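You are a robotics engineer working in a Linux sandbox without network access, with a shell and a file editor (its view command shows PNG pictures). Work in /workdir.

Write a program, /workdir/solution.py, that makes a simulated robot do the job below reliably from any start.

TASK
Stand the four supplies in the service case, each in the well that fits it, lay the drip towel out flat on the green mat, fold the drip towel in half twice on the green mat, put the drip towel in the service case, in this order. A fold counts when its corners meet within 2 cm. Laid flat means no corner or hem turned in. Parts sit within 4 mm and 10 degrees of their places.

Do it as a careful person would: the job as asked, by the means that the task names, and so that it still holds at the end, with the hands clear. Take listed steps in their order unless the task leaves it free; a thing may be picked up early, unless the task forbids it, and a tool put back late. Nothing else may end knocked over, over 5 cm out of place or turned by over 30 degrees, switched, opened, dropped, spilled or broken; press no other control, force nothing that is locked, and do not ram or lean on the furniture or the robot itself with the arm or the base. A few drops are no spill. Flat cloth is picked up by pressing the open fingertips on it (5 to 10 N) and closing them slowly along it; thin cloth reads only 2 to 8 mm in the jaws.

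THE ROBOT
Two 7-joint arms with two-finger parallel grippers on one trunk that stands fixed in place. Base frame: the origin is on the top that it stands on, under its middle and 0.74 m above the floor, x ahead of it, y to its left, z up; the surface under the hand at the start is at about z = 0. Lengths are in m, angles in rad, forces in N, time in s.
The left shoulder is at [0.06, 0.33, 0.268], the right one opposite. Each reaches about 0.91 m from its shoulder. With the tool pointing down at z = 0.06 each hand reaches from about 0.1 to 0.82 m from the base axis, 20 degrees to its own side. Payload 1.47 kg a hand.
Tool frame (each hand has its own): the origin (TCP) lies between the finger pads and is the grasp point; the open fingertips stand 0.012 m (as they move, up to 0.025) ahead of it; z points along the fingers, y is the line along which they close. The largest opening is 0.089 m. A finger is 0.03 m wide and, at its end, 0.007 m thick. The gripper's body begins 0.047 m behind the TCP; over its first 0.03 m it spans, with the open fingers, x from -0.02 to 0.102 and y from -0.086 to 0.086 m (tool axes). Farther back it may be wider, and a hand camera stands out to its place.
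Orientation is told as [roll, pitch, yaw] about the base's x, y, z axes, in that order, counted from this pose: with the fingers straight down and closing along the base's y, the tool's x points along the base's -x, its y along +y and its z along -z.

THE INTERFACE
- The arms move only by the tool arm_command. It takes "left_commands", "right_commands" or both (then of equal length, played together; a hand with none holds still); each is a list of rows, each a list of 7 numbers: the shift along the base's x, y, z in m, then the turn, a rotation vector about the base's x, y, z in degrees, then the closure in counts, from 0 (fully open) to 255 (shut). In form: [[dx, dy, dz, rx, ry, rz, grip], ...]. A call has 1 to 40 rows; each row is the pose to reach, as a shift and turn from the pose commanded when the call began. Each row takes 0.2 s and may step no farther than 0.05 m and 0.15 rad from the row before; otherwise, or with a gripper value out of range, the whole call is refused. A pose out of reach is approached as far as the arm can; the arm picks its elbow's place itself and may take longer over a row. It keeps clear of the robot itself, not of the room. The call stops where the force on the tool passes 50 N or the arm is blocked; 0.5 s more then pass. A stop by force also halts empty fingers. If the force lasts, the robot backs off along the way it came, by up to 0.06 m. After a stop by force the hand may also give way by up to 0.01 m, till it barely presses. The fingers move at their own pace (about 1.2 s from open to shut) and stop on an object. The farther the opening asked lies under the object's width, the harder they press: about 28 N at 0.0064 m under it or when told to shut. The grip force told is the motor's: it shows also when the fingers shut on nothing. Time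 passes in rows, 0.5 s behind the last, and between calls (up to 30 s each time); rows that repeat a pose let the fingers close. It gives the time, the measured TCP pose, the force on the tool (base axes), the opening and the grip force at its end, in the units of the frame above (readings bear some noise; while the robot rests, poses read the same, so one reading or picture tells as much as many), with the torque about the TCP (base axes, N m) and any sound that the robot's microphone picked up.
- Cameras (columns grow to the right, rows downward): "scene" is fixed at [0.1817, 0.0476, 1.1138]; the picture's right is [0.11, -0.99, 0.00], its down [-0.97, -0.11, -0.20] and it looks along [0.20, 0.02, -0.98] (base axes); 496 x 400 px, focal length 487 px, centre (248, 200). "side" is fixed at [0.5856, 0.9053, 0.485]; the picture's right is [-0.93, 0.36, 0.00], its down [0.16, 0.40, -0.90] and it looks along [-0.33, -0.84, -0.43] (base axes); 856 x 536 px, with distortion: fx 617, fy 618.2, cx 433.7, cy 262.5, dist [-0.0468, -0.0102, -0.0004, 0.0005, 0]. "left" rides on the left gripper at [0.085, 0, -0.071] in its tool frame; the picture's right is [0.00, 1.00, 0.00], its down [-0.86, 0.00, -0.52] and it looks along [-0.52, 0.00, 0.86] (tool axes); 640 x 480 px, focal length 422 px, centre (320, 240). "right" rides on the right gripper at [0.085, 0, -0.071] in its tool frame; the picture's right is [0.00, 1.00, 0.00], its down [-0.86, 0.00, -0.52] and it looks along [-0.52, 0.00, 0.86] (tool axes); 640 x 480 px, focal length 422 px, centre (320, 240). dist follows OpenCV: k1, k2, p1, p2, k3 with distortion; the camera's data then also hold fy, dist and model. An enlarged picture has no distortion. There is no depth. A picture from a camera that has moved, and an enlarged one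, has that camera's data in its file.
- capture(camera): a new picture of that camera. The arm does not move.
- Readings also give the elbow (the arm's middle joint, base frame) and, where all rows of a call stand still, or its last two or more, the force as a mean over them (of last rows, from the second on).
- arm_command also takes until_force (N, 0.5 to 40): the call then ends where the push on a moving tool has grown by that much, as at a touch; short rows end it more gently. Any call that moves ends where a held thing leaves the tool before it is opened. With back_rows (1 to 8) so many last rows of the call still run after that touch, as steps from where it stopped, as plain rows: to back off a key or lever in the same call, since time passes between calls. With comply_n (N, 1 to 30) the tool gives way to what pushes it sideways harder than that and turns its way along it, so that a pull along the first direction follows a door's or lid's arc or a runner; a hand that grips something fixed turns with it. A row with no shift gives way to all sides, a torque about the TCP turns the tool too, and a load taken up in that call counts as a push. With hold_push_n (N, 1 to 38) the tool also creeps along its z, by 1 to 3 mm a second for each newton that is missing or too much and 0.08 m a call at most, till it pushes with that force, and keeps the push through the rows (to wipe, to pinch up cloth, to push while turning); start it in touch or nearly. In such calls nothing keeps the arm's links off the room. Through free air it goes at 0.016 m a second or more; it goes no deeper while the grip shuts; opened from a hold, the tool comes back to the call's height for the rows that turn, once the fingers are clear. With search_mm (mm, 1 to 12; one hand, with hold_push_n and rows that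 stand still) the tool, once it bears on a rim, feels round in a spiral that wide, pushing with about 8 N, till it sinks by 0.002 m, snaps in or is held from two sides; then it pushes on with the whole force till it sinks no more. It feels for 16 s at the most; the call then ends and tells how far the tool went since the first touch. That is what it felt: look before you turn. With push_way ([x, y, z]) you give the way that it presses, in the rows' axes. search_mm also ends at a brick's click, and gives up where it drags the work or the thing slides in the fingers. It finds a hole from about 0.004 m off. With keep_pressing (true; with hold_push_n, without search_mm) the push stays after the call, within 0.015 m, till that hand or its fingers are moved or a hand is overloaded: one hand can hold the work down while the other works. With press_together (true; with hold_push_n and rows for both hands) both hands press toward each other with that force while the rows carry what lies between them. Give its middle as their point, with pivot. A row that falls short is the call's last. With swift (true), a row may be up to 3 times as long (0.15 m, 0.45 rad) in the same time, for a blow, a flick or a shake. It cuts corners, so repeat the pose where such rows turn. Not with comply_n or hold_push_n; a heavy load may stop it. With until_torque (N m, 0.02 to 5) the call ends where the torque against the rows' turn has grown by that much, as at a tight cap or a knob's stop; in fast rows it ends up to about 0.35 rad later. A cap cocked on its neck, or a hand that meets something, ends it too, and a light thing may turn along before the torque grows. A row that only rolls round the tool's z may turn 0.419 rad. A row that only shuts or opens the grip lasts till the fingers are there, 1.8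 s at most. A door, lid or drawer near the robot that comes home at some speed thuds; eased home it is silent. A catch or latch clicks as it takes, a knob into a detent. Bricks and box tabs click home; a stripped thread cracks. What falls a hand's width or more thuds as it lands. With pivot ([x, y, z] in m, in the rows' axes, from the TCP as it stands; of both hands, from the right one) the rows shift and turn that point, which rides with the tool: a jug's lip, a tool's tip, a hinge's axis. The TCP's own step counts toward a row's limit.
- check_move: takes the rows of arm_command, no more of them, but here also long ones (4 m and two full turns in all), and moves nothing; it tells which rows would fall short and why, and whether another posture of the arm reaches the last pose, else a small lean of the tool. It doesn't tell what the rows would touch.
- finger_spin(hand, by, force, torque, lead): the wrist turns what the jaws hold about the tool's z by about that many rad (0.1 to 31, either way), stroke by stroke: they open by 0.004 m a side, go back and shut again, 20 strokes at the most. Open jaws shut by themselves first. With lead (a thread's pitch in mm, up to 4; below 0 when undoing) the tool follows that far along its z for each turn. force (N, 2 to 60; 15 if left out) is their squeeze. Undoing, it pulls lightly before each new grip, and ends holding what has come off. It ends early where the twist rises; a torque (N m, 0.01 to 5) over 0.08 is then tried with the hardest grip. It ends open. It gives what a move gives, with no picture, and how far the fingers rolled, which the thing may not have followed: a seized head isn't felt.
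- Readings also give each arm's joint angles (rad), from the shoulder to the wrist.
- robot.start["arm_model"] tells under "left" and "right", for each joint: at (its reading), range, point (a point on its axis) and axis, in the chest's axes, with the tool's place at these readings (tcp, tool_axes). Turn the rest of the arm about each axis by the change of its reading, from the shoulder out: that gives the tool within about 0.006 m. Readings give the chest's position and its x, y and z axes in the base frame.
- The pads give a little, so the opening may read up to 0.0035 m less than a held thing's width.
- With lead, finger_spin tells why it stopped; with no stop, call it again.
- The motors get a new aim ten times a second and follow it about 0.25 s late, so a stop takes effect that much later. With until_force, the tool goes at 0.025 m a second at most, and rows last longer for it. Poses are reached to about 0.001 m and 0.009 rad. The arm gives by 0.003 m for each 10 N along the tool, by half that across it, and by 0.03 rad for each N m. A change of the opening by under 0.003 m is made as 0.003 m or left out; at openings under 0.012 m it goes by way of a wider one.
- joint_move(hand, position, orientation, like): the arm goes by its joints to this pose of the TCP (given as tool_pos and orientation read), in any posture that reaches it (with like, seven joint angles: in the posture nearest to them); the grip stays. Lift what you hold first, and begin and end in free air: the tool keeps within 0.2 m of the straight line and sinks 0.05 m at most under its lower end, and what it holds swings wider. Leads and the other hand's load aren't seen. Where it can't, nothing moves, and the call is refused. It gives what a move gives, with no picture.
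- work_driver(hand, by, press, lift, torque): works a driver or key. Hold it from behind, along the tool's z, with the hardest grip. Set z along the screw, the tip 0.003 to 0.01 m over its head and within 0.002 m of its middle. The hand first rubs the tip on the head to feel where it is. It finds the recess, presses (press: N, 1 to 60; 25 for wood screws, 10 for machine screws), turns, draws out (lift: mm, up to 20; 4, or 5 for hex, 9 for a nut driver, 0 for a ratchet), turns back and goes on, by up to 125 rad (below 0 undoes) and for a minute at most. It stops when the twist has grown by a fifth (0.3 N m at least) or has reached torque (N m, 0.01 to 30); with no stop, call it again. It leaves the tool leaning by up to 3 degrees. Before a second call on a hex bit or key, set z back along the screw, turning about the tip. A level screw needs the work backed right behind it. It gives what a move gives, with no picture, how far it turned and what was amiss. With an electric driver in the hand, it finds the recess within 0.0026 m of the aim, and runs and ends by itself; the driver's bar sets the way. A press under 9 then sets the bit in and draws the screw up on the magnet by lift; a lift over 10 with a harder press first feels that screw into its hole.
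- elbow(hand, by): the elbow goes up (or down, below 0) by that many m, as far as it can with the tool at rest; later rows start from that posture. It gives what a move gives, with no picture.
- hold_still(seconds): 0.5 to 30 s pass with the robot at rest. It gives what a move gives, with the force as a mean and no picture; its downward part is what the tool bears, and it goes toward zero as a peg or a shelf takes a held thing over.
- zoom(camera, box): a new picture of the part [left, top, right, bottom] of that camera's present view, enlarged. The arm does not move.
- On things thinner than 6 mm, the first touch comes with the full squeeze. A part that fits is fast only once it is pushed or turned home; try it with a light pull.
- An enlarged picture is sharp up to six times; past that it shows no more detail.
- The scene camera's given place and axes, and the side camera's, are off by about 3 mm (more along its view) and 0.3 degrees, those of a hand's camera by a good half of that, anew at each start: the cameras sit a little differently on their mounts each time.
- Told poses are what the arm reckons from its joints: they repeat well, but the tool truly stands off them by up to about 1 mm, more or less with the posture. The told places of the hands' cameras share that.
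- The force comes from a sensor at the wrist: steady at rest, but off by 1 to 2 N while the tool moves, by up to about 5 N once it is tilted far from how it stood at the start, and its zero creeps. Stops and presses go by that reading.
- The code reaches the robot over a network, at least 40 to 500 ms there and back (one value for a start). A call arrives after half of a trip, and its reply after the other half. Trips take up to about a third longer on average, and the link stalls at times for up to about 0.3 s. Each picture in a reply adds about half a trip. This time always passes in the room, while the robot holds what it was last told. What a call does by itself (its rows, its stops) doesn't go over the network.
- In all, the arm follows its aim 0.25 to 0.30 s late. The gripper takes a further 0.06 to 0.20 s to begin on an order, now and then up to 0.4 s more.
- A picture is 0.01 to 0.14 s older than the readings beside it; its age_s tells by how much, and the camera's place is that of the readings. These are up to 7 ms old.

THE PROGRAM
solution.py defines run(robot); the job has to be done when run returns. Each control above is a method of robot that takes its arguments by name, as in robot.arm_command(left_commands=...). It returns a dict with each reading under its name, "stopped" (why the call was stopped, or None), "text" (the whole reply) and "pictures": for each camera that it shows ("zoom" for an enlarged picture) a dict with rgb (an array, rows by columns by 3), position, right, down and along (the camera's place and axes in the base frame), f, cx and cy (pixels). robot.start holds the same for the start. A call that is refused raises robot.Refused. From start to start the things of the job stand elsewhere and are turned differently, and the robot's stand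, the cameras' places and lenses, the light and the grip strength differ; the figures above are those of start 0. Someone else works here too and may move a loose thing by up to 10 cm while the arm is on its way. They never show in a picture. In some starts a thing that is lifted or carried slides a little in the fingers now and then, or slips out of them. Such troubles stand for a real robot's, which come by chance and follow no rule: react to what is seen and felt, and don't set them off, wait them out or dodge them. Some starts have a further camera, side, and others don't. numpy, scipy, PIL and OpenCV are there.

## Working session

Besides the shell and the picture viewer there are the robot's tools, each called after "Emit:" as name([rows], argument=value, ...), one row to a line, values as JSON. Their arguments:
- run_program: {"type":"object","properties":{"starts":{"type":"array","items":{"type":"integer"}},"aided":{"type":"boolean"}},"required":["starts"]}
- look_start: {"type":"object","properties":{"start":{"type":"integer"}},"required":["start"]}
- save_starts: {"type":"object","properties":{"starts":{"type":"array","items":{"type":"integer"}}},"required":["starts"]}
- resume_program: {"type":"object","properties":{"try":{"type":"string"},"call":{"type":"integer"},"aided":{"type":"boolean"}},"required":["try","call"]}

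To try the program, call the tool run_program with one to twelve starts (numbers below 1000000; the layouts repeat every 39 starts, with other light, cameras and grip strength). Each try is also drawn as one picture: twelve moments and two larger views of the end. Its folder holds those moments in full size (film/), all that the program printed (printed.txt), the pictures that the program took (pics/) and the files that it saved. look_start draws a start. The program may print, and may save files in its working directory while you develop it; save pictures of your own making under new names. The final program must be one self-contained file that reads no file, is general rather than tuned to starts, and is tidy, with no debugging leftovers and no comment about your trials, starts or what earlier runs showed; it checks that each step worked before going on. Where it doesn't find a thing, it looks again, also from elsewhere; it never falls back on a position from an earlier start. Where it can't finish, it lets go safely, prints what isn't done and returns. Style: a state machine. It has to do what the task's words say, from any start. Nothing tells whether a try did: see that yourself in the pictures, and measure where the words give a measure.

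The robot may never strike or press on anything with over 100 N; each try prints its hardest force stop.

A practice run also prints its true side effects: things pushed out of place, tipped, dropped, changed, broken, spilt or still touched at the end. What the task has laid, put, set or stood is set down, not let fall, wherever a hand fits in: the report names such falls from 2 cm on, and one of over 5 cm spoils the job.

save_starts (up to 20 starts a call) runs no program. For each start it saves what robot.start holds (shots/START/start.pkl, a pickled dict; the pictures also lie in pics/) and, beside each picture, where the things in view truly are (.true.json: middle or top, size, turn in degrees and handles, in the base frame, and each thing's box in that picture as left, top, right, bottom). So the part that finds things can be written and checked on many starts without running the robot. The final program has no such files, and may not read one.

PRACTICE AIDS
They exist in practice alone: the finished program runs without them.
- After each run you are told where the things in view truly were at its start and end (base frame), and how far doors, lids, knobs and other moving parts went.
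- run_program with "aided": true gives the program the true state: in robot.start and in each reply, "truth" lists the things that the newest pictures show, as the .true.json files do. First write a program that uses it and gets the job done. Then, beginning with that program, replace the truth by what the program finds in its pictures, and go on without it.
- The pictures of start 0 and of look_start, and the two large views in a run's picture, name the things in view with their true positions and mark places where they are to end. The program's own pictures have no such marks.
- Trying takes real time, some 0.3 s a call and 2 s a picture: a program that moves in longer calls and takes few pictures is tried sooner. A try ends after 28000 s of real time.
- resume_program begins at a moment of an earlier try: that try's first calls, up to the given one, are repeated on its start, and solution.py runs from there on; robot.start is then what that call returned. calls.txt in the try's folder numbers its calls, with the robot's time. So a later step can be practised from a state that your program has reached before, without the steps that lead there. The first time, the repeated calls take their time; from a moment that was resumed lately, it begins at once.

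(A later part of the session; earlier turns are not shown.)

```bash
cd /workdir; cat src/g_towel.py
```

```text
# ---------------------------------------------------------------- the towel's shape

TOWEL = 0.313                     # side of the towel
SCRAP_TRAY = vec(0.095, 0.103)    # a tray of the towel's colour
CORNER_BERTH = 0.058              # pinches keep this far from the corners, which would stay creased
NARROWEST_HOLD = 0.112            # least distance between the two hands
WIDEST_HOLD = 0.215
WIDEST_SWING = np.radians(125)    # turned farther, the arms would cross
FLIP_COST = 0.15
HEM_INSET = 0.013
HEM_OPENING = 0.044


class Pinch(NamedTuple):
    """Where to take the cloth, the line along which the fingers close, and their opening."""
    point: np.ndarray
    way: np.ndarray
    opening: float
    splay: float = 0.0            # extra lean of the wrist away from the other hand

    def yaws(self):
        return [heading(self.way) + sense * np.pi / 2 for sense in (1, -1)]


class Hold(NamedTuple):
    """Pinches for both hands, and how they swing round to lay the towel, perhaps on its other face."""
    cost: float
    pinches: tuple
    swing: float
    flips: bool
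    one_hem: bool


class Shape:
    """The towel as it lies, with places along its rim and how unlike a bare hem each is."""
    STRIDE = 4

    def __init__(self, outline, relief):
        self.outline, self.relief = outline, relief
        points, stride = outline.points, self.STRIDE
        self.points = ndimage.uniform_filter1d(points, 4 * stride + 1, axis=0, mode="wrap")[::stride]
        chords = np.roll(points, -2 * stride, 0) - np.roll(points, 2 * stride, 0)
        self.inward = np.array([perp(unit(chord)) for chord in chords[::stride]])
        heights = relief(self.points[:, None] + vec(0.008, 0.015, 0.025, 0.035, 0.045)[:, None] * self.inward[:, None])
        excess = np.clip(heights - 0.0032, 0, 0.012) / 0.004
        self.thickness = ndimage.uniform_filter1d(excess @ vec(0.3, 0.3, 0.2, 0.15, 0.05), 3, mode="wrap")
        tips = np.array([corner.point for corner in outline.corners if corner.angle < 2.0] + [vec(9, 9)])
        berth = np.linalg.norm(self.points[:, None] - tips, axis=2).min(1)
        bend = np.abs(outline.bends(0.016))[::stride]
        self.costs = (self.thickness + np.clip((CORNER_BERTH - berth) / 0.012, 0, None) ** 2
                      + 4 * np.clip(bend - 0.2, 0, None) ** 2)

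    def pinch(self, index):
        return Pinch(self.points[index] + HEM_INSET * self.inward[index], self.inward[index], HEM_OPENING)

    def single_pinches(self):
        """Pinches on the rim that lie apart, the best first."""
        chosen = []
        for index in np.argsort(self.costs):
            if all(norm(self.points[index] - self.points[other]) > 0.04 for other in chosen):
                chosen.append(index)
                yield self.pinch(index)

    def holds(self, facing):
        """Unlike pairs of pinches by which to hang the towel and lay it toward `facing`, the best first."""
        count, found, chosen = len(self.points), [], []
        sites = np.flatnonzero(self.costs < 2.5)
        for i, j in itertools.permutations(sites, 2):
            span, steps = norm(self.points[j] - self.points[i]), (j - i) % count
            if not (NARROWEST_HOLD < span < WIDEST_HOLD and steps < count / 2):
                continue
            between = np.arange(i, i + steps) % count
            inward = perp(unit(self.points[j] - self.points[i]))
            bow = np.abs((self.points[between] - self.points[i]) @ inward).max()
            cost = self.costs[i] + self.costs[j] + self.thickness[between].mean() + 10 * max(0, 0.195 - span)
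            cost += np.clip((bow - 0.012) / 0.015, 0, 1.5)
            for flips in (False, True):
                swing = wrap(facing - heading(inward) + flips * np.pi)
                if abs(swing) < WIDEST_SWING:
                    found.append((cost + 0.15 * swing ** 2 + FLIP_COST * flips, i, j, swing, flips, bow < 0.02))
        for cost, i, j, swing, flips, one_hem in sorted(found):
            key = np.r_[self.points[i], self.points[j], flips]
            if all(np.abs(key - other).max() > 0.028 for other in chosen):
                chosen.append(key)
                yield Hold(cost, (self.pinch(i), self.pinch(j)), swing, flips, one_hem)

    def middle_pinch(self, across, sense, inset, opening):
        """A pinch midway along one of the two sides that run along `across`.

        What the side lacks of the towel's length is taken to lie in its bumps.
        """
        centre, outward = self.outline.box.centre, sense * perp(across)
        a, b = ((self.outline.points - centre) @ np.array([across, outward]).T).T
        side = np.median(b[(b > 0) & (np.abs(a) < 0.025)])
        band = np.abs(b - side + 0.028) < 0.014
        low, high = np.median(a[band & (a < 0)]), np.median(a[band & (a > 0)])
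        line = centre + np.linspace(low + 0.008, high - 0.008, 60)[:, None] * across + (side - 0.028) * outward
        heights = self.relief(line)
        bumps = np.clip(heights - np.median(heights) - 0.001, 0, 0.012).reshape(2, -1) ** 2
        share = (bumps[1].sum() - bumps[0].sum()) / (bumps.sum() + 2e-5)
        lack = TOWEL - (high - low)
        middle = (low + high) / 2 + (share * lack / 2 if 0 < lack < 0.04 else 0.0)
        dbg('middle', round(high - low, 4), round(share, 2))
        return Pinch(centre + middle * across + (side - inset) * outward, across, opening)


# ---------------------------------------------------------------- handling the towel

PINCH_FORCE = 7.0
HOVER = 0.13
TOUCH = 0.031                     # tool height at which half-open fingertips are just off the table
TWO_LAYERS = 0.0032                # a loop of doubled cloth reads more than this in the jaws
LIFTED = 0.075
LAID = 0.046                      # tool height at which held cloth is let go
SLACK = 0.003                     # each hand comes this much nearer, as taut cloth pulls out of the grip
NEAREST_LAY = 0.24                # least x at which the hands lay cloth down
PAST_EDGE = 0.27                  # this far ahead of the mat's middle, cloth hangs clear of the table


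class Stage(NamedTuple):
    """A waypoint of held cloth: the hold's middle, the share of its swing done, the wrists' lean."""
    middle: np.ndarray
    height: float
    share: float = 1.0
    lean: np.ndarray = vec(0, 0)


def tips(point, height, yaw, lean):
    """The tool pose whose fingertips are over the point."""
    return tool(at(point + 0.02 * lean, height), yaw, lean)


def hoist(middle, target, top, lean=vec(0, 0)):
    """Stages that lift the cloth and swing it round on the way to hang over `target`."""
    return [Stage(middle, 0.19, 0.0)] + [
        Stage(middle + share * (target - middle), min(top, 0.19 + 0.45 * share), share, share * lean)
        for share in np.linspace(0.2, 1, 5)]


def draw_down(start, end, depth, height):
    """Stages that draw cloth hanging `depth` deep from over `start` down to `end` at this height."""
    return [Stage(start + 0.65 * (end - start), height + 0.2 * depth),
            Stage(start + 0.93 * (end - start), height + 0.01), Stage(end, height)]


TWEAK = None


class TowelWork:
    """Looks at the towel and handles it."""

    def __init__(self, body):
        self.body = body
        self.mat = None
        self.scrap_tray = None

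    def watch(self, centre):
        """The hands step aside and look at the table round `centre`."""
        body = self.body
        for hand in sorted(HANDS, key=lambda h: -SIDE[h] * (body.pose(h).p[1] - centre[1])):
            side = SIDE[hand]
            eyes = [vec(0.4, centre[1] + side * out, 0.5) for out in (0.18, 0.28, 0.38, 0.48, 0.1)]
            body.go_to(hand, [camera_pose(eye, at(centre, 0) + vec(0, side * 0.03, 0), vec(0, -side))
                              for eye in eyes])
        if min(body.opening(hand) for hand in HANDS) < 0.085:
            body.grip(HANDS, 0)
        return [body.picture(hand) for hand in HANDS]

    def step_aside(self, hand):
        side, place = SIDE[hand], vec(0.42, SIDE[hand] * 0.52, 0.36)
        if norm(self.body.pose(hand).p - place) > 0.01:
            self.body.go_to(hand, [tool(place, side * yaw, vec(-0.3, side * 0.3)) for yaw in (1.6, 2.4)])

    def align_cameras(self):
        """Looks at the mat from several sides with each hand, to learn just how the cameras sit."""
        body = self.body
        centre = find_mat([View(body.readings["pictures"]["scene"])]).centre
        looks = {hand: [view] for hand, view in zip(HANDS, self.watch(centre))}
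        for hand, side in SIDE.items():
            self.step_aside(OTHER[hand])
            for eye, aim, tops in (((0.06, 0.03, 0.44), (0.0, -0.03), ((0, 1), (0.5, 1), (1, 0.5))),
                                   ((0.07, 0.0, 0.31), (0.07, 0.0), ((1, 0), (1, 0.4), (-1, 0)))):
                mirror = vec(1, side, 1)
                body.go_to(hand, [camera_pose(at(centre, 0) + mirror * eye, at(centre + mirror[:2] * aim, 0),
                                              mirror[:2] * top) for top in tops])
                looks[hand].append(body.picture(hand))
        body.mounts, self.mat = calibrate(looks, find_mat([looks[hand][0] for hand in HANDS]))

    def outline(self, views):
        patch, seen = colour_map(views, yellow, 0.003)
        cells = map_points(0)[..., :2]
        patch &= self.mat.local(cells)[..., 0] < self.mat.size[0] / 2 + 0.035
        patch = ndimage.binary_fill_holes(patch)
        score, tray = find_box(patch, SCRAP_TRAY)
        if score > 0.68 and self.mat.beyond(tray.centre) > 0.03:
            self.scrap_tray = tray
            self.body.obstacles["scrap tray"] = tray.wall_balls(0.025)
        if self.scrap_tray:
            patch &= self.scrap_tray.beyond(cells) > 0.01
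        patch = patch.astype(np.uint8)
        core = largest_blob(cv2.morphologyEx(patch, cv2.MORPH_OPEN, disc(0.01)))
        if core.sum() * MAP_CELL ** 2 < 0.012:
            raise Setback("the towel is not in view")
        blob = largest_blob(patch & cv2.dilate(core, disc(0.022)))
        dbg('survey', views)
        return Outline(blob), seen[cv2.dilate(blob, disc(0.005)) > 0].all()

    def find_towel(self, centre):
        for _ in range(3):
            views = self.watch(centre)
            outline, whole = self.outline(views)
            if whole:
                break
            centre = outline.centre
        return Shape(outline, Relief(views, self.mat, outline.points))

    def carry_paths(self, pinches, stages, swing):
        """For each hand, the ways to come down on its pinch, carry it through the stages, and leave."""
        middle = np.mean([pinch.point for pinch in pinches.values()], axis=0)
        choices = {hand: [] for hand in pinches}
        for hand, pinch in pinches.items():
            span, elbow_room = norm(pinch.point - middle), self.body.arms[hand].elbow_room
            splay = pinch.splay + (np.clip(6 * (0.1 - span), 0, 0.26) if span else 0.0)
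            narrow = splay > 0.1
            for ease, yaw in itertools.product((0.5, 1.0), pinch.yaws()):
                lean = splay * unit(pinch.point - middle) + (not narrow) * ease * elbow_room(pinch.point)
                most = 0.28 + pinch.splay
                lean = np.clip(lean @ perp(pinch.way), -most, most) * perp(pinch.way)
                path = [tips(pinch.point, z, yaw, lean) for z in (HOVER, TOUCH + 0.015 * norm(lean), LIFTED)]
                for stage in stages:
                    out = along(heading(pinch.point - middle) + stage.share * swing)
                    point = stage.middle + max(span - SLACK, 0) * out
                    room = ease * elbow_room(point)
                    room = 2 * (room @ perp(out)) * perp(out) if narrow else room
                    path.append(tips(point, stage.height, yaw + stage.share * swing, stage.lean + splay * out + room))
                choices[hand].append(path + [path[-1].at_height(HOVER)])
        return choices

    def lay_stages(self, middle, depth, end, slant=0.0, lean=0.59, height=LAID):
        """Stages that hang the towel past the table's edge and draw it in, till the hold is at `end`.

        Its hem thus slides up over the edge, and no corner lands on its tip and tucks under.
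        """
        end = max(end[0], NEAREST_LAY - self.mat.centre[0]), end[1]
        far = self.mat.place(PAST_EDGE, end[1] + np.tan(slant) * (PAST_EDGE - end[0]))
        top, lean = depth + 0.045, -lean * along(self.mat.angle)
        return (hoist(middle, far, top, lean) + [Stage(far, top - 0.075, 1, lean)]
                + draw_down(far, self.mat.place(*end), depth, height))

    def plan_lay(self, pinches, swing, depth, end, slant=0.0, height=LAID, tweak=None):
        stages = self.lay_stages((pinches[0].point + pinches[1].point) / 2, depth, end, slant, height=height)
        stages = tweak(stages) if tweak else stages
        leftward = perp(along(self.mat.angle - swing))
        pinches = dict(zip(HANDS, sorted(pinches, key=lambda pinch: -pinch.point @ leftward)))
        return self.body.plan(self.carry_paths(pinches, stages, wrap(swing + slant))), pinches

    def pinch_up(self, plan, pinches):
        """Presses the fingertips on the cloth, closes them, and lifts it a little."""
        body, grip = self.body, closure(max(pinch.opening for pinch in pinches.values()))
        body.grips.update(dict.fromkeys(pinches, grip))
        body.move(plan.leg(1, 2, pinches), 0.025)
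        body.grip(pinches, *[grip] * 4, SHUT, SHUT, hold_push_n=PINCH_FORCE)
        body.haul(plan.leg(2, 3, pinches), 0.025)
        dbg('pinched', list(pinches))
        self.check_hold(pinches)

    def check_hold(self, hands):
        if min(self.body.opening(hand) for hand in hands) < 0.0007:
            raise Setback("the towel is not in the fingers")

    def bring(self, plan):
        """Takes the pinched cloth through the air and draws it down."""
        self.body.haul(plan.leg(2, -5))
        dbg('hung', list(plan.paths))
        self.body.haul(plan.leg(-5, -1), 0.03)

    def let_go(self, plan):
        dbg('letgo', list(plan.paths))
        self.body.grip(plan.paths, closure(0.03))
        self.body.run(plan.leg(-1, None), 0.025)

    def carry(self, plan, pinches):
        self.body.enter(plan)
        dbg('entered', plan)
        self.pinch_up(plan, pinches)
        self.bring(plan)
        self.let_go(plan)

    def draw_out(self, shape):
        """Hangs the towel from one hand and draws it onto the mat, so that a corner trails behind."""
        for pinch, hand in itertools.product(itertools.islice(shape.single_pinches(), 5), HANDS[::-1]):
            if SIDE[hand] * pinch.point[1] < -0.2:
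                continue
            self.step_aside(OTHER[hand])
            paths = []
            for slant, left in ((0.42, -0.1), (0.2, -0.04), (-0.42, 0.03), (0.2, -0.12)):
                stages = self.lay_stages(pinch.point, 0.35, (-0.13, left), slant, 0.75)
                swing = wrap(self.mat.angle + slant - heading(pinch.way))
                paths += self.carry_paths({hand: pinch}, stages, swing)[hand]
            plan = self.body.plan({hand: paths}, bias=0.25)
            if plan is not NO_PLAN:
                dbg('act draw', [pinch])
                return self.carry(plan, {hand: pinch})
        raise Setback("neither hand reaches the towel")

    def spread(self, shape, worst):
        """Hangs the towel from both hands and lays it on the mat; returns the hold, if one is good enough."""
        for hold in itertools.islice(shape.holds(self.mat.angle), 10):
            if hold.cost > worst:
                break
            middle = (hold.pinches[0].point + hold.pinches[1].point) / 2
            left = -0.02 + 0.6 * (middle - shape.outline.centre) @ perp(along(self.mat.angle - hold.swing))
            ends = [((-0.115, np.clip(left, -0.06, 0.02)), 0.0)] if hold.one_hem else [((-0.11, -0.08), 0.35), ((-0.1, -0.01), 0.0)]
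            splays = (0.0, 0.2) if norm(middle - hold.pinches[0].point) > 0.075 else (0.0,)
            plan, pinches = handiest(
                self.plan_lay([pinch._replace(splay=splay) for pinch in hold.pinches], hold.swing, TOWEL, *end,
                              tweak=TWEAK if hold.flips else None) for splay in splays for end in ends)
            dbg('spread plan', round(hold.cost, 2), 'FT'[int(hold.one_hem)] + 'nf'[hold.flips], round(np.degrees(hold.swing)), round(plan.cost, 1))
            if plan is not NO_PLAN:
                dbg('act spread', pinches.values())
                self.flips = hold.flips
                self.carry(plan, pinches)
                self.flips = False
                return hold
        return None

    def fold_once(self, shape):
        """Lifts the flat towel by its middle line and lays it doubled, the fold toward the robot."""
        angle = shape.outline.box.angle
        pinches = [shape.middle_pinch(along(angle), sense, 0.022, 0.034) for sense in (1, -1)]
        plan, pinches = handiest(self.plan_lay(pinches, self.mat.angle - angle, TOWEL / 2, (-0.06, left), height=0.035)
                                 for left in (-0.02, 0.01, -0.045))
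        dbg('act fold', pinches.values())
        self.carry(plan, pinches)

    def fold_again(self, shape):
        """Lifts the doubled towel by its middle line and lays it down in four layers.

        The hand on the first fold raises a ridge in both layers; the other hand closes on that ridge.
        """
        body, angle = self.body, shape.outline.box.angle
        near = shape.middle_pinch(perp(along(angle)), 1, 0.02, 0.034)
        far = shape.middle_pinch(perp(along(angle)), -1, 0.02, 0.05)
        swing = self.mat.angle - angle
        plan, pinches = handiest(
            self.plan_lay([near, far._replace(splay=splay)], swing + sense * np.pi / 2, TOWEL / 2, (-0.02, left))
            for left in (0.0, 0.06, -0.06) for splay in (0.17, 0.0) for sense in (1, -1))
        dbg('act fold2', pinches.values())
        first, second = sorted(HANDS, key=lambda hand: pinches[hand].point[0])
        body.enter(plan)
        self.pinch_up(plan, {first: pinches[first]})
        for lift, opening, press in ((0.0, 0.05, {}), (0.025, 0.05, {}), (0.0, 0.044, {"hold_push_n": 4.0})):
            if lift:
                body.haul({first: [body.pose(first).raised(lift)]}, 0.025)
            body.grip([second], closure(opening))
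            body.run(plan.leg(1, 2, [second]), 0.025)
            dbg('ridge', [second])
            body.grip([second], *[closure(opening)] * 3 * len(press), SHUT, **press)
            dbg('pinched', [second])
            if body.opening(second) > TWO_LAYERS:
                break
        else:
            raise Setback("the fingers did not catch both layers")
        self.check_hold(HANDS)
        self.bring(plan)
        self.let_go(plan)

    def stow(self, shape, tray):
        """Takes the folded towel by its last fold and draws it in over a wall of the compartment."""
        body, inward = self.body, along(shape.outline.box.angle)
        pinch = Pinch(shape.middle_pinch(perp(inward), 1, 0.032, 0.0).point, inward, 0.046)
        paths = []
        for way in (along(tray.angle), -along(tray.angle)):
            outside = tray.centre - 0.135 * way
            stages = hoist(pinch.point, outside, 0.21) + [Stage(outside, 0.17)]
            stages += draw_down(outside, tray.centre + 0.058 * way, TOWEL / 2, 0.04)
            paths += self.carry_paths({"left": pinch}, stages, wrap(heading(-way) - heading(inward)))["left"]
        aside = at(-inward * pinch.opening / 2, 0)
        self.step_aside("right")
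        body.obstacles.pop("case", None)
        plan = body.plan({"left": [[pose.shifted(aside) for pose in path[:2]] + path[2:] for path in paths]})
        dbg('act stow', [pinch])
        body.enter(plan)
        body.grips["left"] = closure(pinch.opening)
        body.move(plan.leg(1, 2), 0.025)
        # The hand follows the closing fingers, so the one on the cloth pins all layers in place.
        openings = [pinch.opening] * 4 + list(np.linspace(pinch.opening, 0.014, 7)) + [0.0] * 3
        rows = [body.pose("left").shifted(at(inward * (pinch.opening - opening) / 2, 0)) for opening in openings]
        body.command({"left": rows[:1] + rows}, [closure(opening) for opening in openings], hold_push_n=PINCH_FORCE)
        body.haul(plan.leg(2, 3), 0.025)
        dbg('pinched', ['left'])
        self.check_hold(["left"])
        self.bring(plan)
        self.let_go(plan)
```

```bash
cd /workdir; cat dev/harness.py dev/exp17.py dev/exp18.py dev/exp19.py; cat dev/sum.sh dev/ov.py
```

```text
# ================= dev harness
import re, os, json, time, traceback, pickle
np.set_printoptions(precision=3,suppress=True,linewidth=200)
def log(*a):
    with open('log.txt','a') as f: print(*a,file=f)
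def jd(o): return o.tolist() if hasattr(o,'tolist') else str(o)
class Spy:
    def __init__(s,robot):
        s.r=robot; s.start=robot.start; s.Refused=robot.Refused; s.n=0; s.k=0; s.truth=robot.start.get('truth'); s.last=robot.start; s.tag='pic'; s.t0=time.time()
    def __getattr__(s,name):
        f=getattr(s.r,name)
        def call(**kw):
            s.k+=1
            try: r=f(**kw)
            except s.Refused as e:
                log(f'  #{s.k} {name} REFUSED',str(e)[:300]); raise
            if r.get('truth') is not None and r.get('pictures'): s.truth=r['truth']
            if 'left_tool_pos' in r:
                s.last=r
                hs=[h for h in HANDS if h+'_commands' in kw or kw.get('hand')==h] or HANDS
                extra=[l[:160] for l in r['text'].split('\n') if l and not l.startswith(('left_','right_','chest','time','stopped','left joints','right joints'))]
                opt={k:v for k,v in kw.items() if k not in('left_commands','right_commands','hand','position','orientation','like')}
                nr=len(kw.get(hs[0]+'_commands',[]))
                dq=f" dq={np.abs(np.array(kw['like'])-r[hs[0]+'_joint angles']).max():.2f}" if 'like' in kw else ''
                log(f"  #{s.k} [{r['time_s']:.1f}/{time.time()-s.t0:.0f}] {name[:5]}{nr or ''} {opt or ''}{dq}",*[f"| {h[0]} {np.array(r[h+'_tool_pos'])} {np.round(r[h+'_orientation'],2)} F={np.round(r[h+'_wrist_force'],1)} w={r[h+'_width']} g={r[h+'_grip_force']} q={np.round(r[h+'_joint angles'],1)}" for h in hs],('STOP '+r['stopped'][:120]) if r['stopped'] else '',extra or '')
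            for c,pic in (r.get('pictures') or {}).items():
                s.n+=1; nm=f'x{s.n:03d}_{s.tag}_{kw.get("camera",c)[0]}'+('z' if c=='zoom' else '')
                cv2.imwrite(nm+'.png',pic['rgb'][...,::-1])
                json.dump({k:v for k,v in pic.items() if k!='rgb'}|{'truth':r.get('truth'),'read':{k:v for k,v in s.last.items() if k.startswith(('left_','right_','time'))}},open(nm+'.json','w'),default=jd)
                log(f'  #{s.k} {nm}')
            return r
        return call
    def T(s,name):
        c=[t for t in (s.truth or []) if t['name']==name]
        return c[0] if c else None
    def snap(s,tag,cam):
        old=s.tag; s.tag=tag
        try: s.capture(camera=cam)
        except Exception as e: pass
        s.tag=old
SPY=None; SNAPS={}
LAST={'n':0}
def dbg(tag,*a):
    if tag=='survey': LAST['survey']=a[0]; return
    if tag=='entered': return
    if tag.startswith('act'):
        LAST['n']+=1; log(tag,[np.round(p.point,3).tolist() for p in a[0]])
        try: draw_outline(LAST['survey'],LAST['w'].outline(LAST['survey'])[0],f"o{LAST['n']:02d}{tag[4:]}.png",a[0],LAST['w'].mat)
        except Exception as e: log('draw failed',e)
        return
    if tag in('letgo','hung') : log(tag,[SPY.last[h+'_width'] for h in a[0]])
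    else: log(tag,*a)
    for cam in SNAPS.get(tag,()):
        for c in (a[0] if cam=='hands' else [cam]): SPY.snap(tag.replace(' ',''),c)
def draw_outline(survey,o,name,pinches=(),mat=None):
    P=map_points(0.003); acc=np.zeros(MAP_SHAPE+(3,),np.float32); w=np.zeros(MAP_SHAPE,np.float32)
    for v in survey:
        k=v.sees(P); acc+=v.sample(v.rgb,P)*k[...,None]; w+=k
    im=np.ascontiguousarray((acc/np.maximum(w,1)[...,None]).astype(np.uint8)[...,::-1])
    px=lambda p:tuple(int(round(x)) for x in ((np.array(p)[:2]-MAP_CORNER)/MAP_CELL)[::-1])
    if o is not None:
        for p in o.points[::2]: cv2.circle(im,px(p),0,(0,0,0),1)
        for c in o.corners:
            for wy,l in zip(c.ways,c.lengths): cv2.line(im,px(c.point),px(c.point+wy*min(l,0.2)),(255,255,255) if abs(c.angle-np.pi/2)<0.4 else (255,0,255),1)
    for p in pinches or ():
        cv2.line(im,px(p.point-0.022*p.way),px(p.point+0.022*p.way),(0,0,255),3)
    t=SPY.T('drip towel') if SPY else None
    for c in (t or {}).get('own_corners',[]): cv2.circle(im,px(c),4,(255,0,0),2)
    cy=px(vec(0,(mat.centre[1] if mat else 0)-0.1))[0]
    im=im[60:450,max(cy-270,0):cy+250][::-1,::-1].copy()
    if t: cv2.putText(im,f"{t.get('lies_open')}",(5,380),0,0.8,(0,0,255),2)
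    cv2.imwrite(name,im)
def run(robot):
    global SPY
    SPY=Spy(robot); S=int(re.search(r'start(\d+)',os.getcwd()).group(1))
    if 'arm_model' not in SPY.start:
        st=robot.hold_still(seconds=0.5); st['arm_model']=pickle.load(open(f'/workdir/shots/{S}/start.pkl','rb'))['arm_model']; SPY.start=st
    try: experiment(SPY,S)
    except Exception: log(traceback.format_exc())
    log('END')

def corners(tag):
    t=SPY.T('drip towel')
    if not t: return log(tag,'none')
    C=np.array(t['own_corners']); log(tag,t['lies_open'],'top',t['top_z'],'z',[int(round(z*1000)) for z in C[:,2]],'d',[int(round(1000*norm((C[i]-C[j])[:2]))) for i,j in ((0,1),(1,2),(2,3),(3,0),(0,2),(1,3))],(C[:,:2]*1000).astype(int).tolist())
    return t
def true0(S,name):
    import glob
    return [t for f in sorted(glob.glob(f'/workdir/shots/{S%39}/pics/000_*.true.json'))[::-1] for t in json.load(open(f))['things'] if t['name']==name]
def true_case(S):
    t=[t for t in true0(S,'service case') if 'centre' in t][0]
    return Square(np.array(t['centre'][:2]),np.radians(t['yaw']),vec(.204,.256))
def true_tray(S):
    c=true_case(S)
    return Square(c.place(0,0.024),c.angle,vec(.196,.199))

def next_variant(S):
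    import fcntl
    with open('/workdir/dev/variants.json','r+') as f:
        fcntl.flock(f,fcntl.LOCK_EX); d=json.load(f); k=str(S) if str(S) in d else 'any'
        v=d[k].pop(0) if len(d[k])>1 else d[k][0]
        f.seek(0); f.truncate(); json.dump(d,f)
    return v
def side_zoom(tag,point,r=0.11):
    cams=pickle.load(open(f"/workdir/shots/{LAST['S']}/start.pkl",'rb'))['pictures']
    c='side' if 'side' in cams else 'scene'; v=View(cams[c]); u=v.project(point); k=v.focal*r/norm(point-v.eye); H,W=v.rgb.shape[:2]
    old=SPY.tag; SPY.tag=tag
    try: SPY.zoom(camera=c,box=[int(max(0,u[0]-k*1.3)),int(max(0,u[1]-k)),int(min(W,u[0]+k*1.3)),int(min(H,u[1]+k))])
    except Exception as e: log('zoom failed',e)
    SPY.tag=old
def restore(spy,S,run):
    """Body and TowelWork as they were in an earlier run."""
    b=Body(spy); w=TowelWork(b); LAST['w']=w; LAST['S']=S; b.obstacles['case']=true_case(S).wall_balls(0.03)
    txt=open(f'/workdir/runs/{run}_start{S}/log.txt').read()
    x=np.array([float(t) for t in re.search(r'calib \[([^\]]*)\]',txt).group(1).split()])
    b.mounts=dict(zip(HANDS,x[5:].reshape(2,6))); w.mat=Square(x[:2],x[2],x[3:5])
    return b,w
def recover(b):
    low=[h for h in HANDS if b.opening(h)>0.0007 and b.opening(h)<0.02]
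    if low and max(b.pose(h).p[2] for h in low)>0.08:
        b.move({h:[Pose(vec(min(b.pose(h).p[0],0.5),*b.pose(h).p[1:]),b.pose(h).R),Pose(vec(min(b.pose(h).p[0],0.42),b.pose(h).p[1],0.06),b.pose(h).R)] for h in HANDS if b.opening(h)<0.02})
    b.grip(HANDS,closure(0.03)); b.move({h:[b.pose(h).at_height(max(0.14,b.pose(h).p[2]))] for h in HANDS})
def true_mid(tag):
    t=SPY.T('drip towel'); C=np.array(t['own_corners'])[:,:2]; log(tag,'mids',[np.round((C[i]+C[i-1])/2,4).tolist() for i in range(4)])
def finish(spy,S,b,w,o,stage=0):
    spy.tag='fold'
    if stage<1:
        true_mid('flat'); w.fold_once(o); o=w.find_towel(w.mat.centre); corners('fold1')
    if stage<2:
        spy.tag='fold2'; w.fold_again(o); spy.tag='fold'; o=w.find_towel(w.mat.centre); corners('fold2')
def variant(w,V):
    global TWEAK
    b=w.body; w.flips=False; old=w.let_go; oldbring=w.bring
    if V in(0,2): TWEAK=lambda st:st[:-2]+[s._replace(lean=vec(0.45,0)) for s in st[-2:]]
    def let_go(plan):
        if not(w.flips and V in(1,2)): return old(plan)
        b.grip(plan.paths,closure(0.034)); P={h:b.pose(h) for h in HANDS}; z=0.031+(0.004 if V==2 else 0)
        b.move({h:[P[h].at_height(z),P[h].at_height(z).shifted(vec(-0.055,0,0)),P[h].at_height(0.13).shifted(vec(-0.03,0,0))] for h in HANDS},0.015)
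    def bring(plan):
        if SPY.tag!='fold2': return oldbring(plan)
        def sn(t): SPY.snap('s'+t,'side' if 'side' in SPY.start['pictures'] else 'scene'); corners('  st '+t)
        sn('a'); b.haul(plan.leg(2,-5)); sn('b'); b.haul(plan.leg(-5,-4),0.03); sn('c'); b.haul(plan.leg(-4,-3),0.03); sn('d'); b.haul(plan.leg(-3,-1),0.03); sn('e')
    w.let_go=let_go; w.bring=bring
def experiment(spy,S):
    b=Body(spy); w=TowelWork(b); LAST['w']=w; spy.tag='cal'; b.obstacles['case']=true_case(S).wall_balls(0.03)
    w.align_cameras(); log('mat',w.mat,true0(S,'green mat')[0]['top'])
    spy.tag='watch'; V=ORDER.index(S)%3 if S in ORDER else 0; variant(w,V); log('variant',V)
    c=w.mat.place(0,-0.25); flat=False; last=None; draws=0
    for i in range(9):
        try:
            o=w.find_towel(c); c=w.mat.place(0,-0.03); t=corners(f'towel{i}'); log('area',round(o.outline.area,4),o.outline.box.size)
            C=np.array(t['own_corners']); D=[norm((C[k]-C[k-1])[:2]) for k in range(4)]
            if t['lies_open']>=0.95 and last=='spread' and min(D)>0.298: flat=True; break
            if i==8: dbg('act end',[]); break
            last=None
            if i and w.spread(o,3.4+draws*0.9+10*max(0,o.outline.area/TOWEL**2-0.6)): last='spread'; draws=0
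            else: draws+=1; w.draw_out(o); last='draw'
        except Setback as e:
            log('SETBACK',e); recover(b); last='setback'; w.flips=False
    if flat: finish(spy,S,b,w,o)
ORDER=[0,1,2,3,4,5,6,7,8,20,13,26]
def fold2(w,shape,V):
    g=lambda k,d:V.get(k,d)
    body, angle = w.body, shape.outline.box.angle
    near = shape.middle_pinch(perp(along(angle)), 1, g('ni',0.02), g('no',0.034))
    far = shape.middle_pinch(perp(along(angle)), -1, g('fi',0.02), g('fo',0.05))
    swing = w.mat.angle - angle
    el=g('el',0)
    tw=(lambda st:st[:-3]+[s._replace(lean=vec(-el,0)) for s in st[-3:]]) if el else None
    global SLACK,LIFTED
    SLACK=g('slack',0.003); LIFTED=g('lift',0.075)
    plan, pinches = handiest(
        w.plan_lay([near, far._replace(splay=splay)], swing + sense * np.pi / 2, TOWEL / 2, (-0.02, left),tweak=tw,height=g('h',LAID))
        for left in (0.0, 0.06, -0.06) for splay in (g('splay',0.17), 0.0) for sense in (1, -1))
    dbg('act fold2', pinches.values())
    first, second = sorted(HANDS, key=lambda hand: pinches[hand].point[0])
    body.enter(plan)
    fp=at(far.point,0.02)
    w.pinch_up(plan, {first: pinches[first]})
    side_zoom('r0',fp); SPY.snap('r0',second); corners('  st ridge')
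    op=far.opening
    body.grip([second], closure(op))
    body.run({second:[plan.paths[second][1].raised(g('dz',0))]}, 0.025)
    side_zoom('r1',fp,0.07)
    press={'hold_push_n':V['press']} if 'press' in V else {}
    body.grip([second], *[closure(op)] * 3 * len(press), SHUT, **press)
    dbg('pinched', [second], body.opening(second)); side_zoom('r2',fp,0.07); corners('  st a')
    w.check_hold(HANDS)
    body.haul(plan.leg(2,-5)); mid=(body.pose('left').p+body.pose('right').p)/2
    side_zoom('r3',mid-0.09*UP,0.13); corners('  st b'); dbg('hung',HANDS)
    body.haul(plan.leg(-5,-1),0.03)
    w.let_go(plan)
def experiment(spy,S):
    b,w=restore(spy,S,'025'); V=next_variant(S); log('variant',V); spy.tag='fold'
    views=[b.picture(h) for h in HANDS]; o=w.outline(views)[0]; shape=Shape(o,Relief(views,w.mat,o.points)); corners('fold1')
    fold2(w,shape,V)
    w.find_towel(w.mat.centre); corners('fold2')
def sup_err(w):
    c=SPY.T('service case')
    for s in SUPPLIES:
        t=SPY.T(s.name)
        if t and s.name in w.things: log('   true',s.name,t['centre'],t['yaw'],t['tilt'],'err',np.round(1000*(w.things[s.name].pose.p[:2]-t['centre'][:2]),1))
def supplies(spy,b,tw):
    w=SupplyWork(b); tw.step_aside('right'); fails=0
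    for i in range(9):
        try:
            spy.tag='survey'; w.survey(tw.mat); sup_err(w)
            todo=[s for s in SUPPLIES if s.name in w.things and not w.in_well(s)]
            log('todo',[s.name for s in todo],'seen',len(w.things))
            if not todo: break
            spy.tag=todo[0].name.split()[-1]; w.stand(todo[0]); log('STOOD',todo[0].name)
        except Setback as e:
            log('SETBACK',e); fails+=1
            b.grip(['left'],closure(b.opening('left')+0.01)); b.move({'left':[b.pose('left').at_height(max(0.17,b.pose('left').p[2]))]},0.02)
            if fails>2: break
    return w
def experiment(spy,S):
    b=Body(spy); tw=TowelWork(b); LAST['w']=tw; LAST['S']=S; spy.tag='cal'
    tw.align_cameras(); log('mat',tw.mat)
    supplies(spy,b,tw)
#!/bin/bash
for d in $(ls -d /workdir/runs/$1_start* | sort -t t -k3 -n); do echo -n "== ${d##*start} $(grep '^variant' $d/log.txt): "; grep -E "^(towel|spread plan|act|SETBACK|fold|stowed|Trace|.*Error|.*Setback:)" $d/log.txt | awk '/^towel/{printf "%s ",$2; next} /^spread plan/{printf "[%s %s %s %s] ",$3,$4,$5,$6; next} /^act/{printf "%s; ",$2; next} /^(fold|stowed)/{s=$0; sub(/.* d /,"",s); sub(/\] \[\[.*/,"]",s); printf "%s ",s; next} {printf "<%s> ",substr($0,1,70)}'; echo; done
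import sys,glob,cv2
sys.path.insert(0,'/workdir/dev')
from mont import mont
import numpy as np
# ov.py RUN 'glob1,glob2' WxH [starts] : one row per start
run,pat,size=sys.argv[1:4]; size=tuple(map(int,size.split('x')))
only=sys.argv[4].split(',') if len(sys.argv)>4 and sys.argv[4] else None
rows=[]
for d in sorted(glob.glob(f'/workdir/runs/{run}_*/'),key=lambda d:int(d.split('start')[-1].strip('/').split('_')[0])):
    s=d.split('start')[-1].strip('/')
    if only and s not in only: continue
    fs=sorted(sum([glob.glob(d+p+'.png') for p in pat.split(',')],[]))
    if fs: rows.append([(cv2.imread(f),s+' '+f.split('/')[-1][:-4]) for f in fs])
if len(sys.argv)>5:
    c=int(sys.argv[5]); flat=sum(rows,[])
else:
    c=max(map(len,rows)); flat=sum([r+[(np.zeros((9,9,3),np.uint8),'')]*(c-len(r)) for r in rows],[])
mont([a for a,b in flat],c,'/workdir/dev/m0.png',[b for a,b in flat],size); print(len(flat),c)
```

View /workdir/start0/pics/000_side.png

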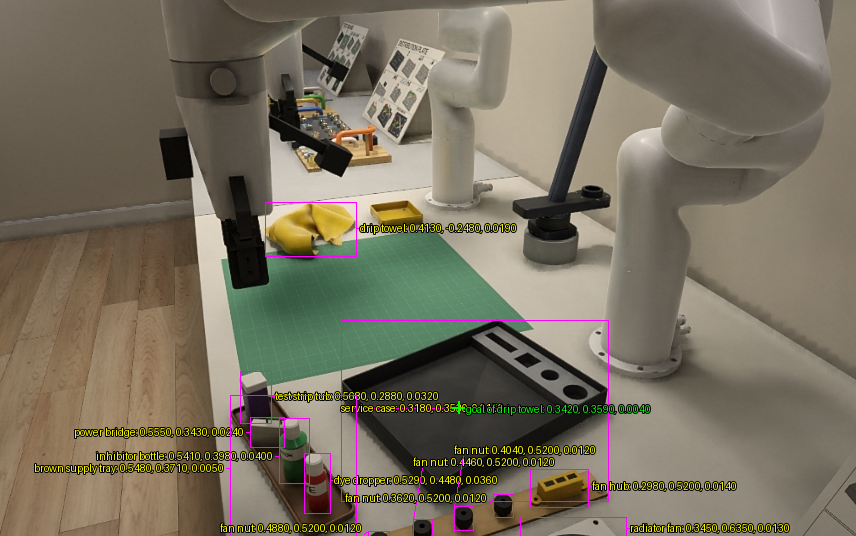

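```bash
cd /workdir; cat dev/sup0.py dev/sup4.py dev/fake.py dev/t8.py dev/t5.py; ls runs | sed 's/_.*//' | uniq -c | tail -8; ls runs/028_start4 | head -60; cat runs/028_start4/printed.txt | head -30
```

```text
from off import *
import functools
@functools.lru_cache(None)
def mounts_of(d):
    f=d+'mounts.pkl'
    if os.path.exists(f): return pickle.load(open(f,'rb'))
    fs=sorted(glob.glob(d+'x*_cal_?.png')); sv,_,_=survey_of(fs)
    looks={h:[v for v,f_ in zip(sv,fs) if f_[-5]==h[0]] for h in HANDS}
    core.log=print if os.environ.get("D") else lambda *a:None
    m,mat=calibrate(looks,find_mat([looks[h][0] for h in HANDS])); core.log=print
    pickle.dump((m,tuple(mat)),open(f,'wb')); return m,tuple(mat)
def view_of(f):
    d=os.path.dirname(f)+'/'; m,_=mounts_of(d); p=load(f); b=fakebody(p['read']); h={'l':'left','r':'right'}[f[-5]]
    v=View(p).remounted(m[h]); v.mask_fingers(b.pose(h),b.opening(h)); return v,p
from sup0 import *
from sup2 import draw
from mont import mont
RUN=sys.argv[1]
def body_of(p): return fakebody(p['read'])
def tpose(t,z=None):
    return upright(vec(t['centre'][0],t['centre'][1],t['foot_top_z'][0] if z is None else z),np.radians(t['yaw']))
def case_pose(p):
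    c=[t for t in p['truth'] if t['name']=='service case' and 'centre' in t]
    if not c: return None
    sq=Square(np.array(c[0]['centre'][:2]),np.radians(c[0]['yaw']),CASE_SIZE); return upright(at(sq.place(*-CASE_MIDDLE),0),sq.angle)
if __name__=='__main__':
  for s in SUPPLIES:
    if s.name.split()[-1] not in sys.argv[2]: continue
    ims=[];lab=[]
    for d in sorted(glob.glob(f'/workdir/runs/{RUN}_start*/')):
        fs=sorted(glob.glob(d+f'x*_{s.name.split()[-1]}_l.png'))[:3]
        out=[]
        for k,f in enumerate(fs):
            v,p=view_of(f); H=body_of(p).pose('left'); t=TT(p,s.name)
            if not t: out.append('none'); continue
            T=tpose(t); ax=upright(H.p*0,heading(H.R[:,1])-np.pi/2)
            F=Thing(s.model,T).fitted([v],s.slides(0.005,0.05) if k==0 else slides(0.005))
            o=f"k{k} e{np.round(1000*ax.local(F.pose.p-T.p)[:2],1)} s{F.score:.2f}"
            if k==0: o=f"pitch {np.arcsin(-ax.local(H.R[:,2])[0]):.2f} "+o
            if k==2 and case_pose(p):
                C=case_pose(p); G=fit_case(v,C,0.005,0.015,[F]); o+=f" case e{np.round(1000*ax.local(s.well(G.pose).p-s.well(C).p)[:2],1)} s{G.score:.2f}"
            out.append(o); ims.append(draw(v,[F],k=2)); lab.append(d.split('start')[-1]+str(k))
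        print(d.split('start')[-1],' | '.join(out))
    mont(ims,9,'/workdir/dev/m0.png',lab,(200,300))
# kinematic fake robot for offline dry runs (pictures from a list of files)
from off import *
import copy
class Fake:
    class Refused(Exception): pass
    def __init__(s,S,read=None):
        s.start=pickle.load(open(f'/workdir/shots/{S}/start.pkl','rb')); s.arms={h:Arm(h,s.start) for h in HANDS}
        s.r={k:v for k,v in s.start.items() if k.startswith(('left_','right_'))}
        if read: s.r.update(read); s.start.update(read)
        s.r['stopped']=None; s.calls=0; s.t=0; s.verbose=False; s.held=0.003
    def setq(s,h,q):
        p,R,_,_=s.arms[h].forward(q[None]); s.r[h+'_joint angles']=q.tolist(); s.r[h+'_tool_pos']=p[0].tolist()
        s.r[h+'_orientation']=Rotation.from_matrix(R[0]@FINGERS_DOWN).as_euler('xyz').tolist()
    def pose(s,h): return Pose(np.array(s.r[h+'_tool_pos']),Rotation.from_euler('xyz',s.r[h+'_orientation']).as_matrix()@FINGERS_DOWN)
    def joint_move(s,hand,position,orientation,like):
        P=Pose(np.array(position),Rotation.from_euler('xyz',orientation).as_matrix()@FINGERS_DOWN)
        q,m=s.arms[hand].approach(np.array(like)[None],P,5); s.setq(hand,q[0]); s.calls+=1; s.t+=3
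        if s.verbose: print('  joint',hand,P.p,np.round(orientation,2))
        return dict(s.r)
    def arm_command(s,left_commands=None,right_commands=None,**k):
        for h,rows in (('left',left_commands),('right',right_commands)):
            if not rows: continue
            assert 1<=len(rows)<=40
            P=s.pose(h); q=np.array(s.r[h+'_joint angles'])[None]; prev=np.zeros(7); pR=np.eye(3)
            for row in np.array(rows,float):
                R=turn(np.radians(row[3:6]))
                assert norm(row[:3]-prev[:3])<=0.05 and norm(rotvec_between(pR,R))<=0.15,(row,prev)
                prev,pR=row,R; q,m=s.arms[h].approach(q,Pose(P.p+row[:3],R@P.R),3)
            s.setq(h,q[0]); s.r[h+'_width']=max(FULL_OPENING*(1-row[6]/255),s.held); n=len(rows)
            if s.verbose: print('  cmd',h,len(rows),s.pose(h).p,np.round(s.r[h+'_orientation'],2),row[6],k)
        s.calls+=1; s.t+=0.2*n+0.7
        return dict(s.r)
def diagnose(b):
    op=b.plan
    def plan(ch,held=(),bias=0.0):
        P=op(ch,held,bias)
        if P is NO_PLAN:
            offered={(h,i):p for h in ch for i,p in enumerate(ch[h])}; rows=subdivide(offered,0.06,0.2); found={h:[] for h in ch}
            for (h,i),p in offered.items():
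                rt=b.routes(h,rows[h,i],p,i,h in held); found[h]+=rt
                if not rt:
                    if h in held:
                        arm=b.arms[h]; q=b.joints(h)[None]
                        for k,pp in enumerate(rows[h,i]):
                            m,miss=arm.approach(q,pp,2); T=terms(arm,m); T['jerk']=penalty(0.7-np.abs(m-q).max(1),0.45); T['miss']=UNFIT*(miss>0.003); q=m
                            if sum(T.values())[0]>=UNFIT: print('    held',h,i,k,len(rows[h,i]),pp.p,{n:round(float(v[0]),1) for n,v in T.items() if v[0]>1}); break
                    else: print('    ',h,i,why(b,h,p),'crowd',round(b.crowding(np.array([r.p+HAND_BALLS[:,:3]@r.R.T for r in rows[h,i]]))))
            print('   found',{h:len(v) for h,v in found.items()})
            if len(found)==2 and all(found.values()):
                G=[(gap_between(a.balls,c.balls).min(),gap_between(a.balls,c.balls).argmin(),a.choice,c.choice) for a,c in itertools.product(*found.values())]
                print('   best gap',max(G),'n ok',sum(g[0]>0 for g in G))
                a,c=max(itertools.product(*found.values()),key=lambda t:gap_between(t[0].balls,t[1].balls).min()); k=max(G)[1]
                D=np.linalg.norm(a.balls[k][:,None]-c.balls[k][None],axis=-1)-BALL_RADII[:,None]-BALL_RADII; print('   balls',np.unravel_index(D.argmin(),D.shape),len(a.balls))
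        return P
    b.plan=plan
from fake import *
import sys
core.dbg=lambda t,*a:None
def true_work(S,b):
    w=SupplyWork(b); c=true_case(S); w.case=upright(at(c.place(*-CASE_MIDDLE),0),c.angle)
    for s in SUPPLIES:
        t=[t for t in true0(S,s.name)][0]; w.things[s.name]=Thing(s.model,upright(at(t['centre'],FLOOR),np.radians(t['yaw'])))
    return w
def obst(w,b):
    b.obstacles["case"] = footprint(w.case, CASE_MIDDLE, CASE_SIZE).wall_balls(0.03)
    b.obstacles["supplies"] = np.vstack([thing.balls(0.003) for thing in w.things.values()])
if __name__=='__main__':
  for S in map(int,sys.argv[1:]):
    R=Fake(S); b=Body(R); tw=TowelWork(b); tw.step_aside('right')
    try: w=true_work(S,b)
    except IndexError: print(S,'no truth'); continue
    out=[]; mat=true_mat(S); b.picture=lambda h:None
    for s in SUPPLIES:
        next(w.lookouts(mat))
        t0=time.time(); plan,grasp=handiest(w.transfers(s),1.5)
        if plan is NO_PLAN: out.append(f'{s.name[:5]} NONE')
        else:
            P=plan.paths['left']; 
            out.append(f"{s.name[:5]} c{plan.cost:.1f} p{np.arcsin(grasp.R[0,2]):.2f} L{P[3].p[2]-P[2].p[2]:.2f} {time.time()-t0:.0f}s")
            b.enter(plan); b.run({'left':P[1:]})
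        w.things[s.name]=Thing(s.model,s.well(w.case))
    print(S,' | '.join(out),flush=True)
from fake import *
import sys
COST=[]
core.dbg=lambda t,*a:(COST.append(a[0]) if t=="enter" else print(t,*a) if t=="spread plan" and os.environ.get("D") else None)
def poly(pts):
    blob=np.zeros(MAP_SHAPE,np.uint8); cv2.fillPoly(blob,[((pts-MAP_CORNER)/MAP_CELL)[:,::-1].astype(np.int32)],1); return Shape(Outline(blob),lambda p:np.full(p.shape[:-1],0.002))
def sq(c,a,b_,ang): return poly(Square(c,ang,vec(a,b_)).corners())
core.calibrate=lambda l,m:({h:np.zeros(6) for h in HANDS},m)
for S in map(int,sys.argv[1:]):
    rng=np.random.default_rng(S)
    R=Fake(S); b=Body(R); w=TowelWork(b); R.verbose=bool(os.environ.get("V"))
    w.mat=true_mat(S); core.find_mat=lambda v:w.mat
    b.obstacles['case']=true_case(S).wall_balls(0.03); b.obstacles['scrap']=Square(w.mat.place(-0.16,-0.285),0,SCRAP_TRAY).wall_balls(0.025)
    tw=true0(S,'drip towel'); o=poly(np.array(tw[0]['corners'])[:,:2]) if tw else sq(w.mat.place(0.05,-0.3),0.2,0.13,0.2)
    b.picture=lambda h:None
    if os.environ.get('D'): diagnose(b)
    out=[]
    def step(name,f):
        try:
            if name!='cal': w.watch(w.mat.place(0,-0.25) if name=='draw' else w.mat.centre)
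            t0=time.time(); n=len(COST); r=f(); out.append(f"{name} {max(COST[n:]+[0]):.1f}/{time.time()-t0:.0f}s"+(' NONE' if r is None and name[:2]=='sp' else '')+(f' end{b.pose("right").p[:2]-w.mat.centre}' if name=='draw' else ''))
        except Setback as e: out.append(f'{name} FAIL {e}')
    step('cal',w.align_cameras)
    step('draw',lambda:w.draw_out(o))
    h=w.mat.place(-0.13,-0.1); d=along(0.42); n=perp(d)
    cone=poly(np.array([h,h+0.27*d-0.1*n,h+0.37*d,h+0.27*d+0.1*n])); cone.costs[(cone.points-h)@d<0.27]=9; cone.costs[(cone.points-h)@d>0.27]*=0.3
    step('spV',lambda:w.spread(cone,9))
    step('spread',lambda:w.spread(sq(w.mat.place(0.04,-0.03),.31,.31,rng.uniform(-0.6,0.6)),3))
    step('f1',lambda:w.fold_once(sq(w.mat.place(0.02,-0.02),.31,.31,rng.normal(0,0.05))))
    step('f2',lambda:w.fold_again(sq(w.mat.place(0.01,-0.02),.155,.31,rng.normal(0,0.04))))
    print(S,' | '.join(out),flush=True)
      1 021
      1 022
     12 023
     12 024
     12 025
      1 026
      1 027
     12 028
calls.txt
film
film.png
log.txt
mounts.pkl
pics
printed.txt
solution.py
x001_cal_l.json
x001_cal_l.png
x002_cal_r.json
x002_cal_r.png
x003_cal_l.json
x003_cal_l.png
x004_cal_l.json
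x004_cal_l.png
x005_cal_r.json
x005_cal_r.png
x006_cal_r.json
x006_cal_r.png
x007_survey_l.json
x007_survey_l.png
x008_bridge_l.json
x008_bridge_l.png
x009_bridge_l.json
x009_bridge_l.png
x010_bridge_l.json
x010_bridge_l.png
x011_survey_l.json
x011_survey_l.png
x012_survey_l.json
x012_survey_l.png
```

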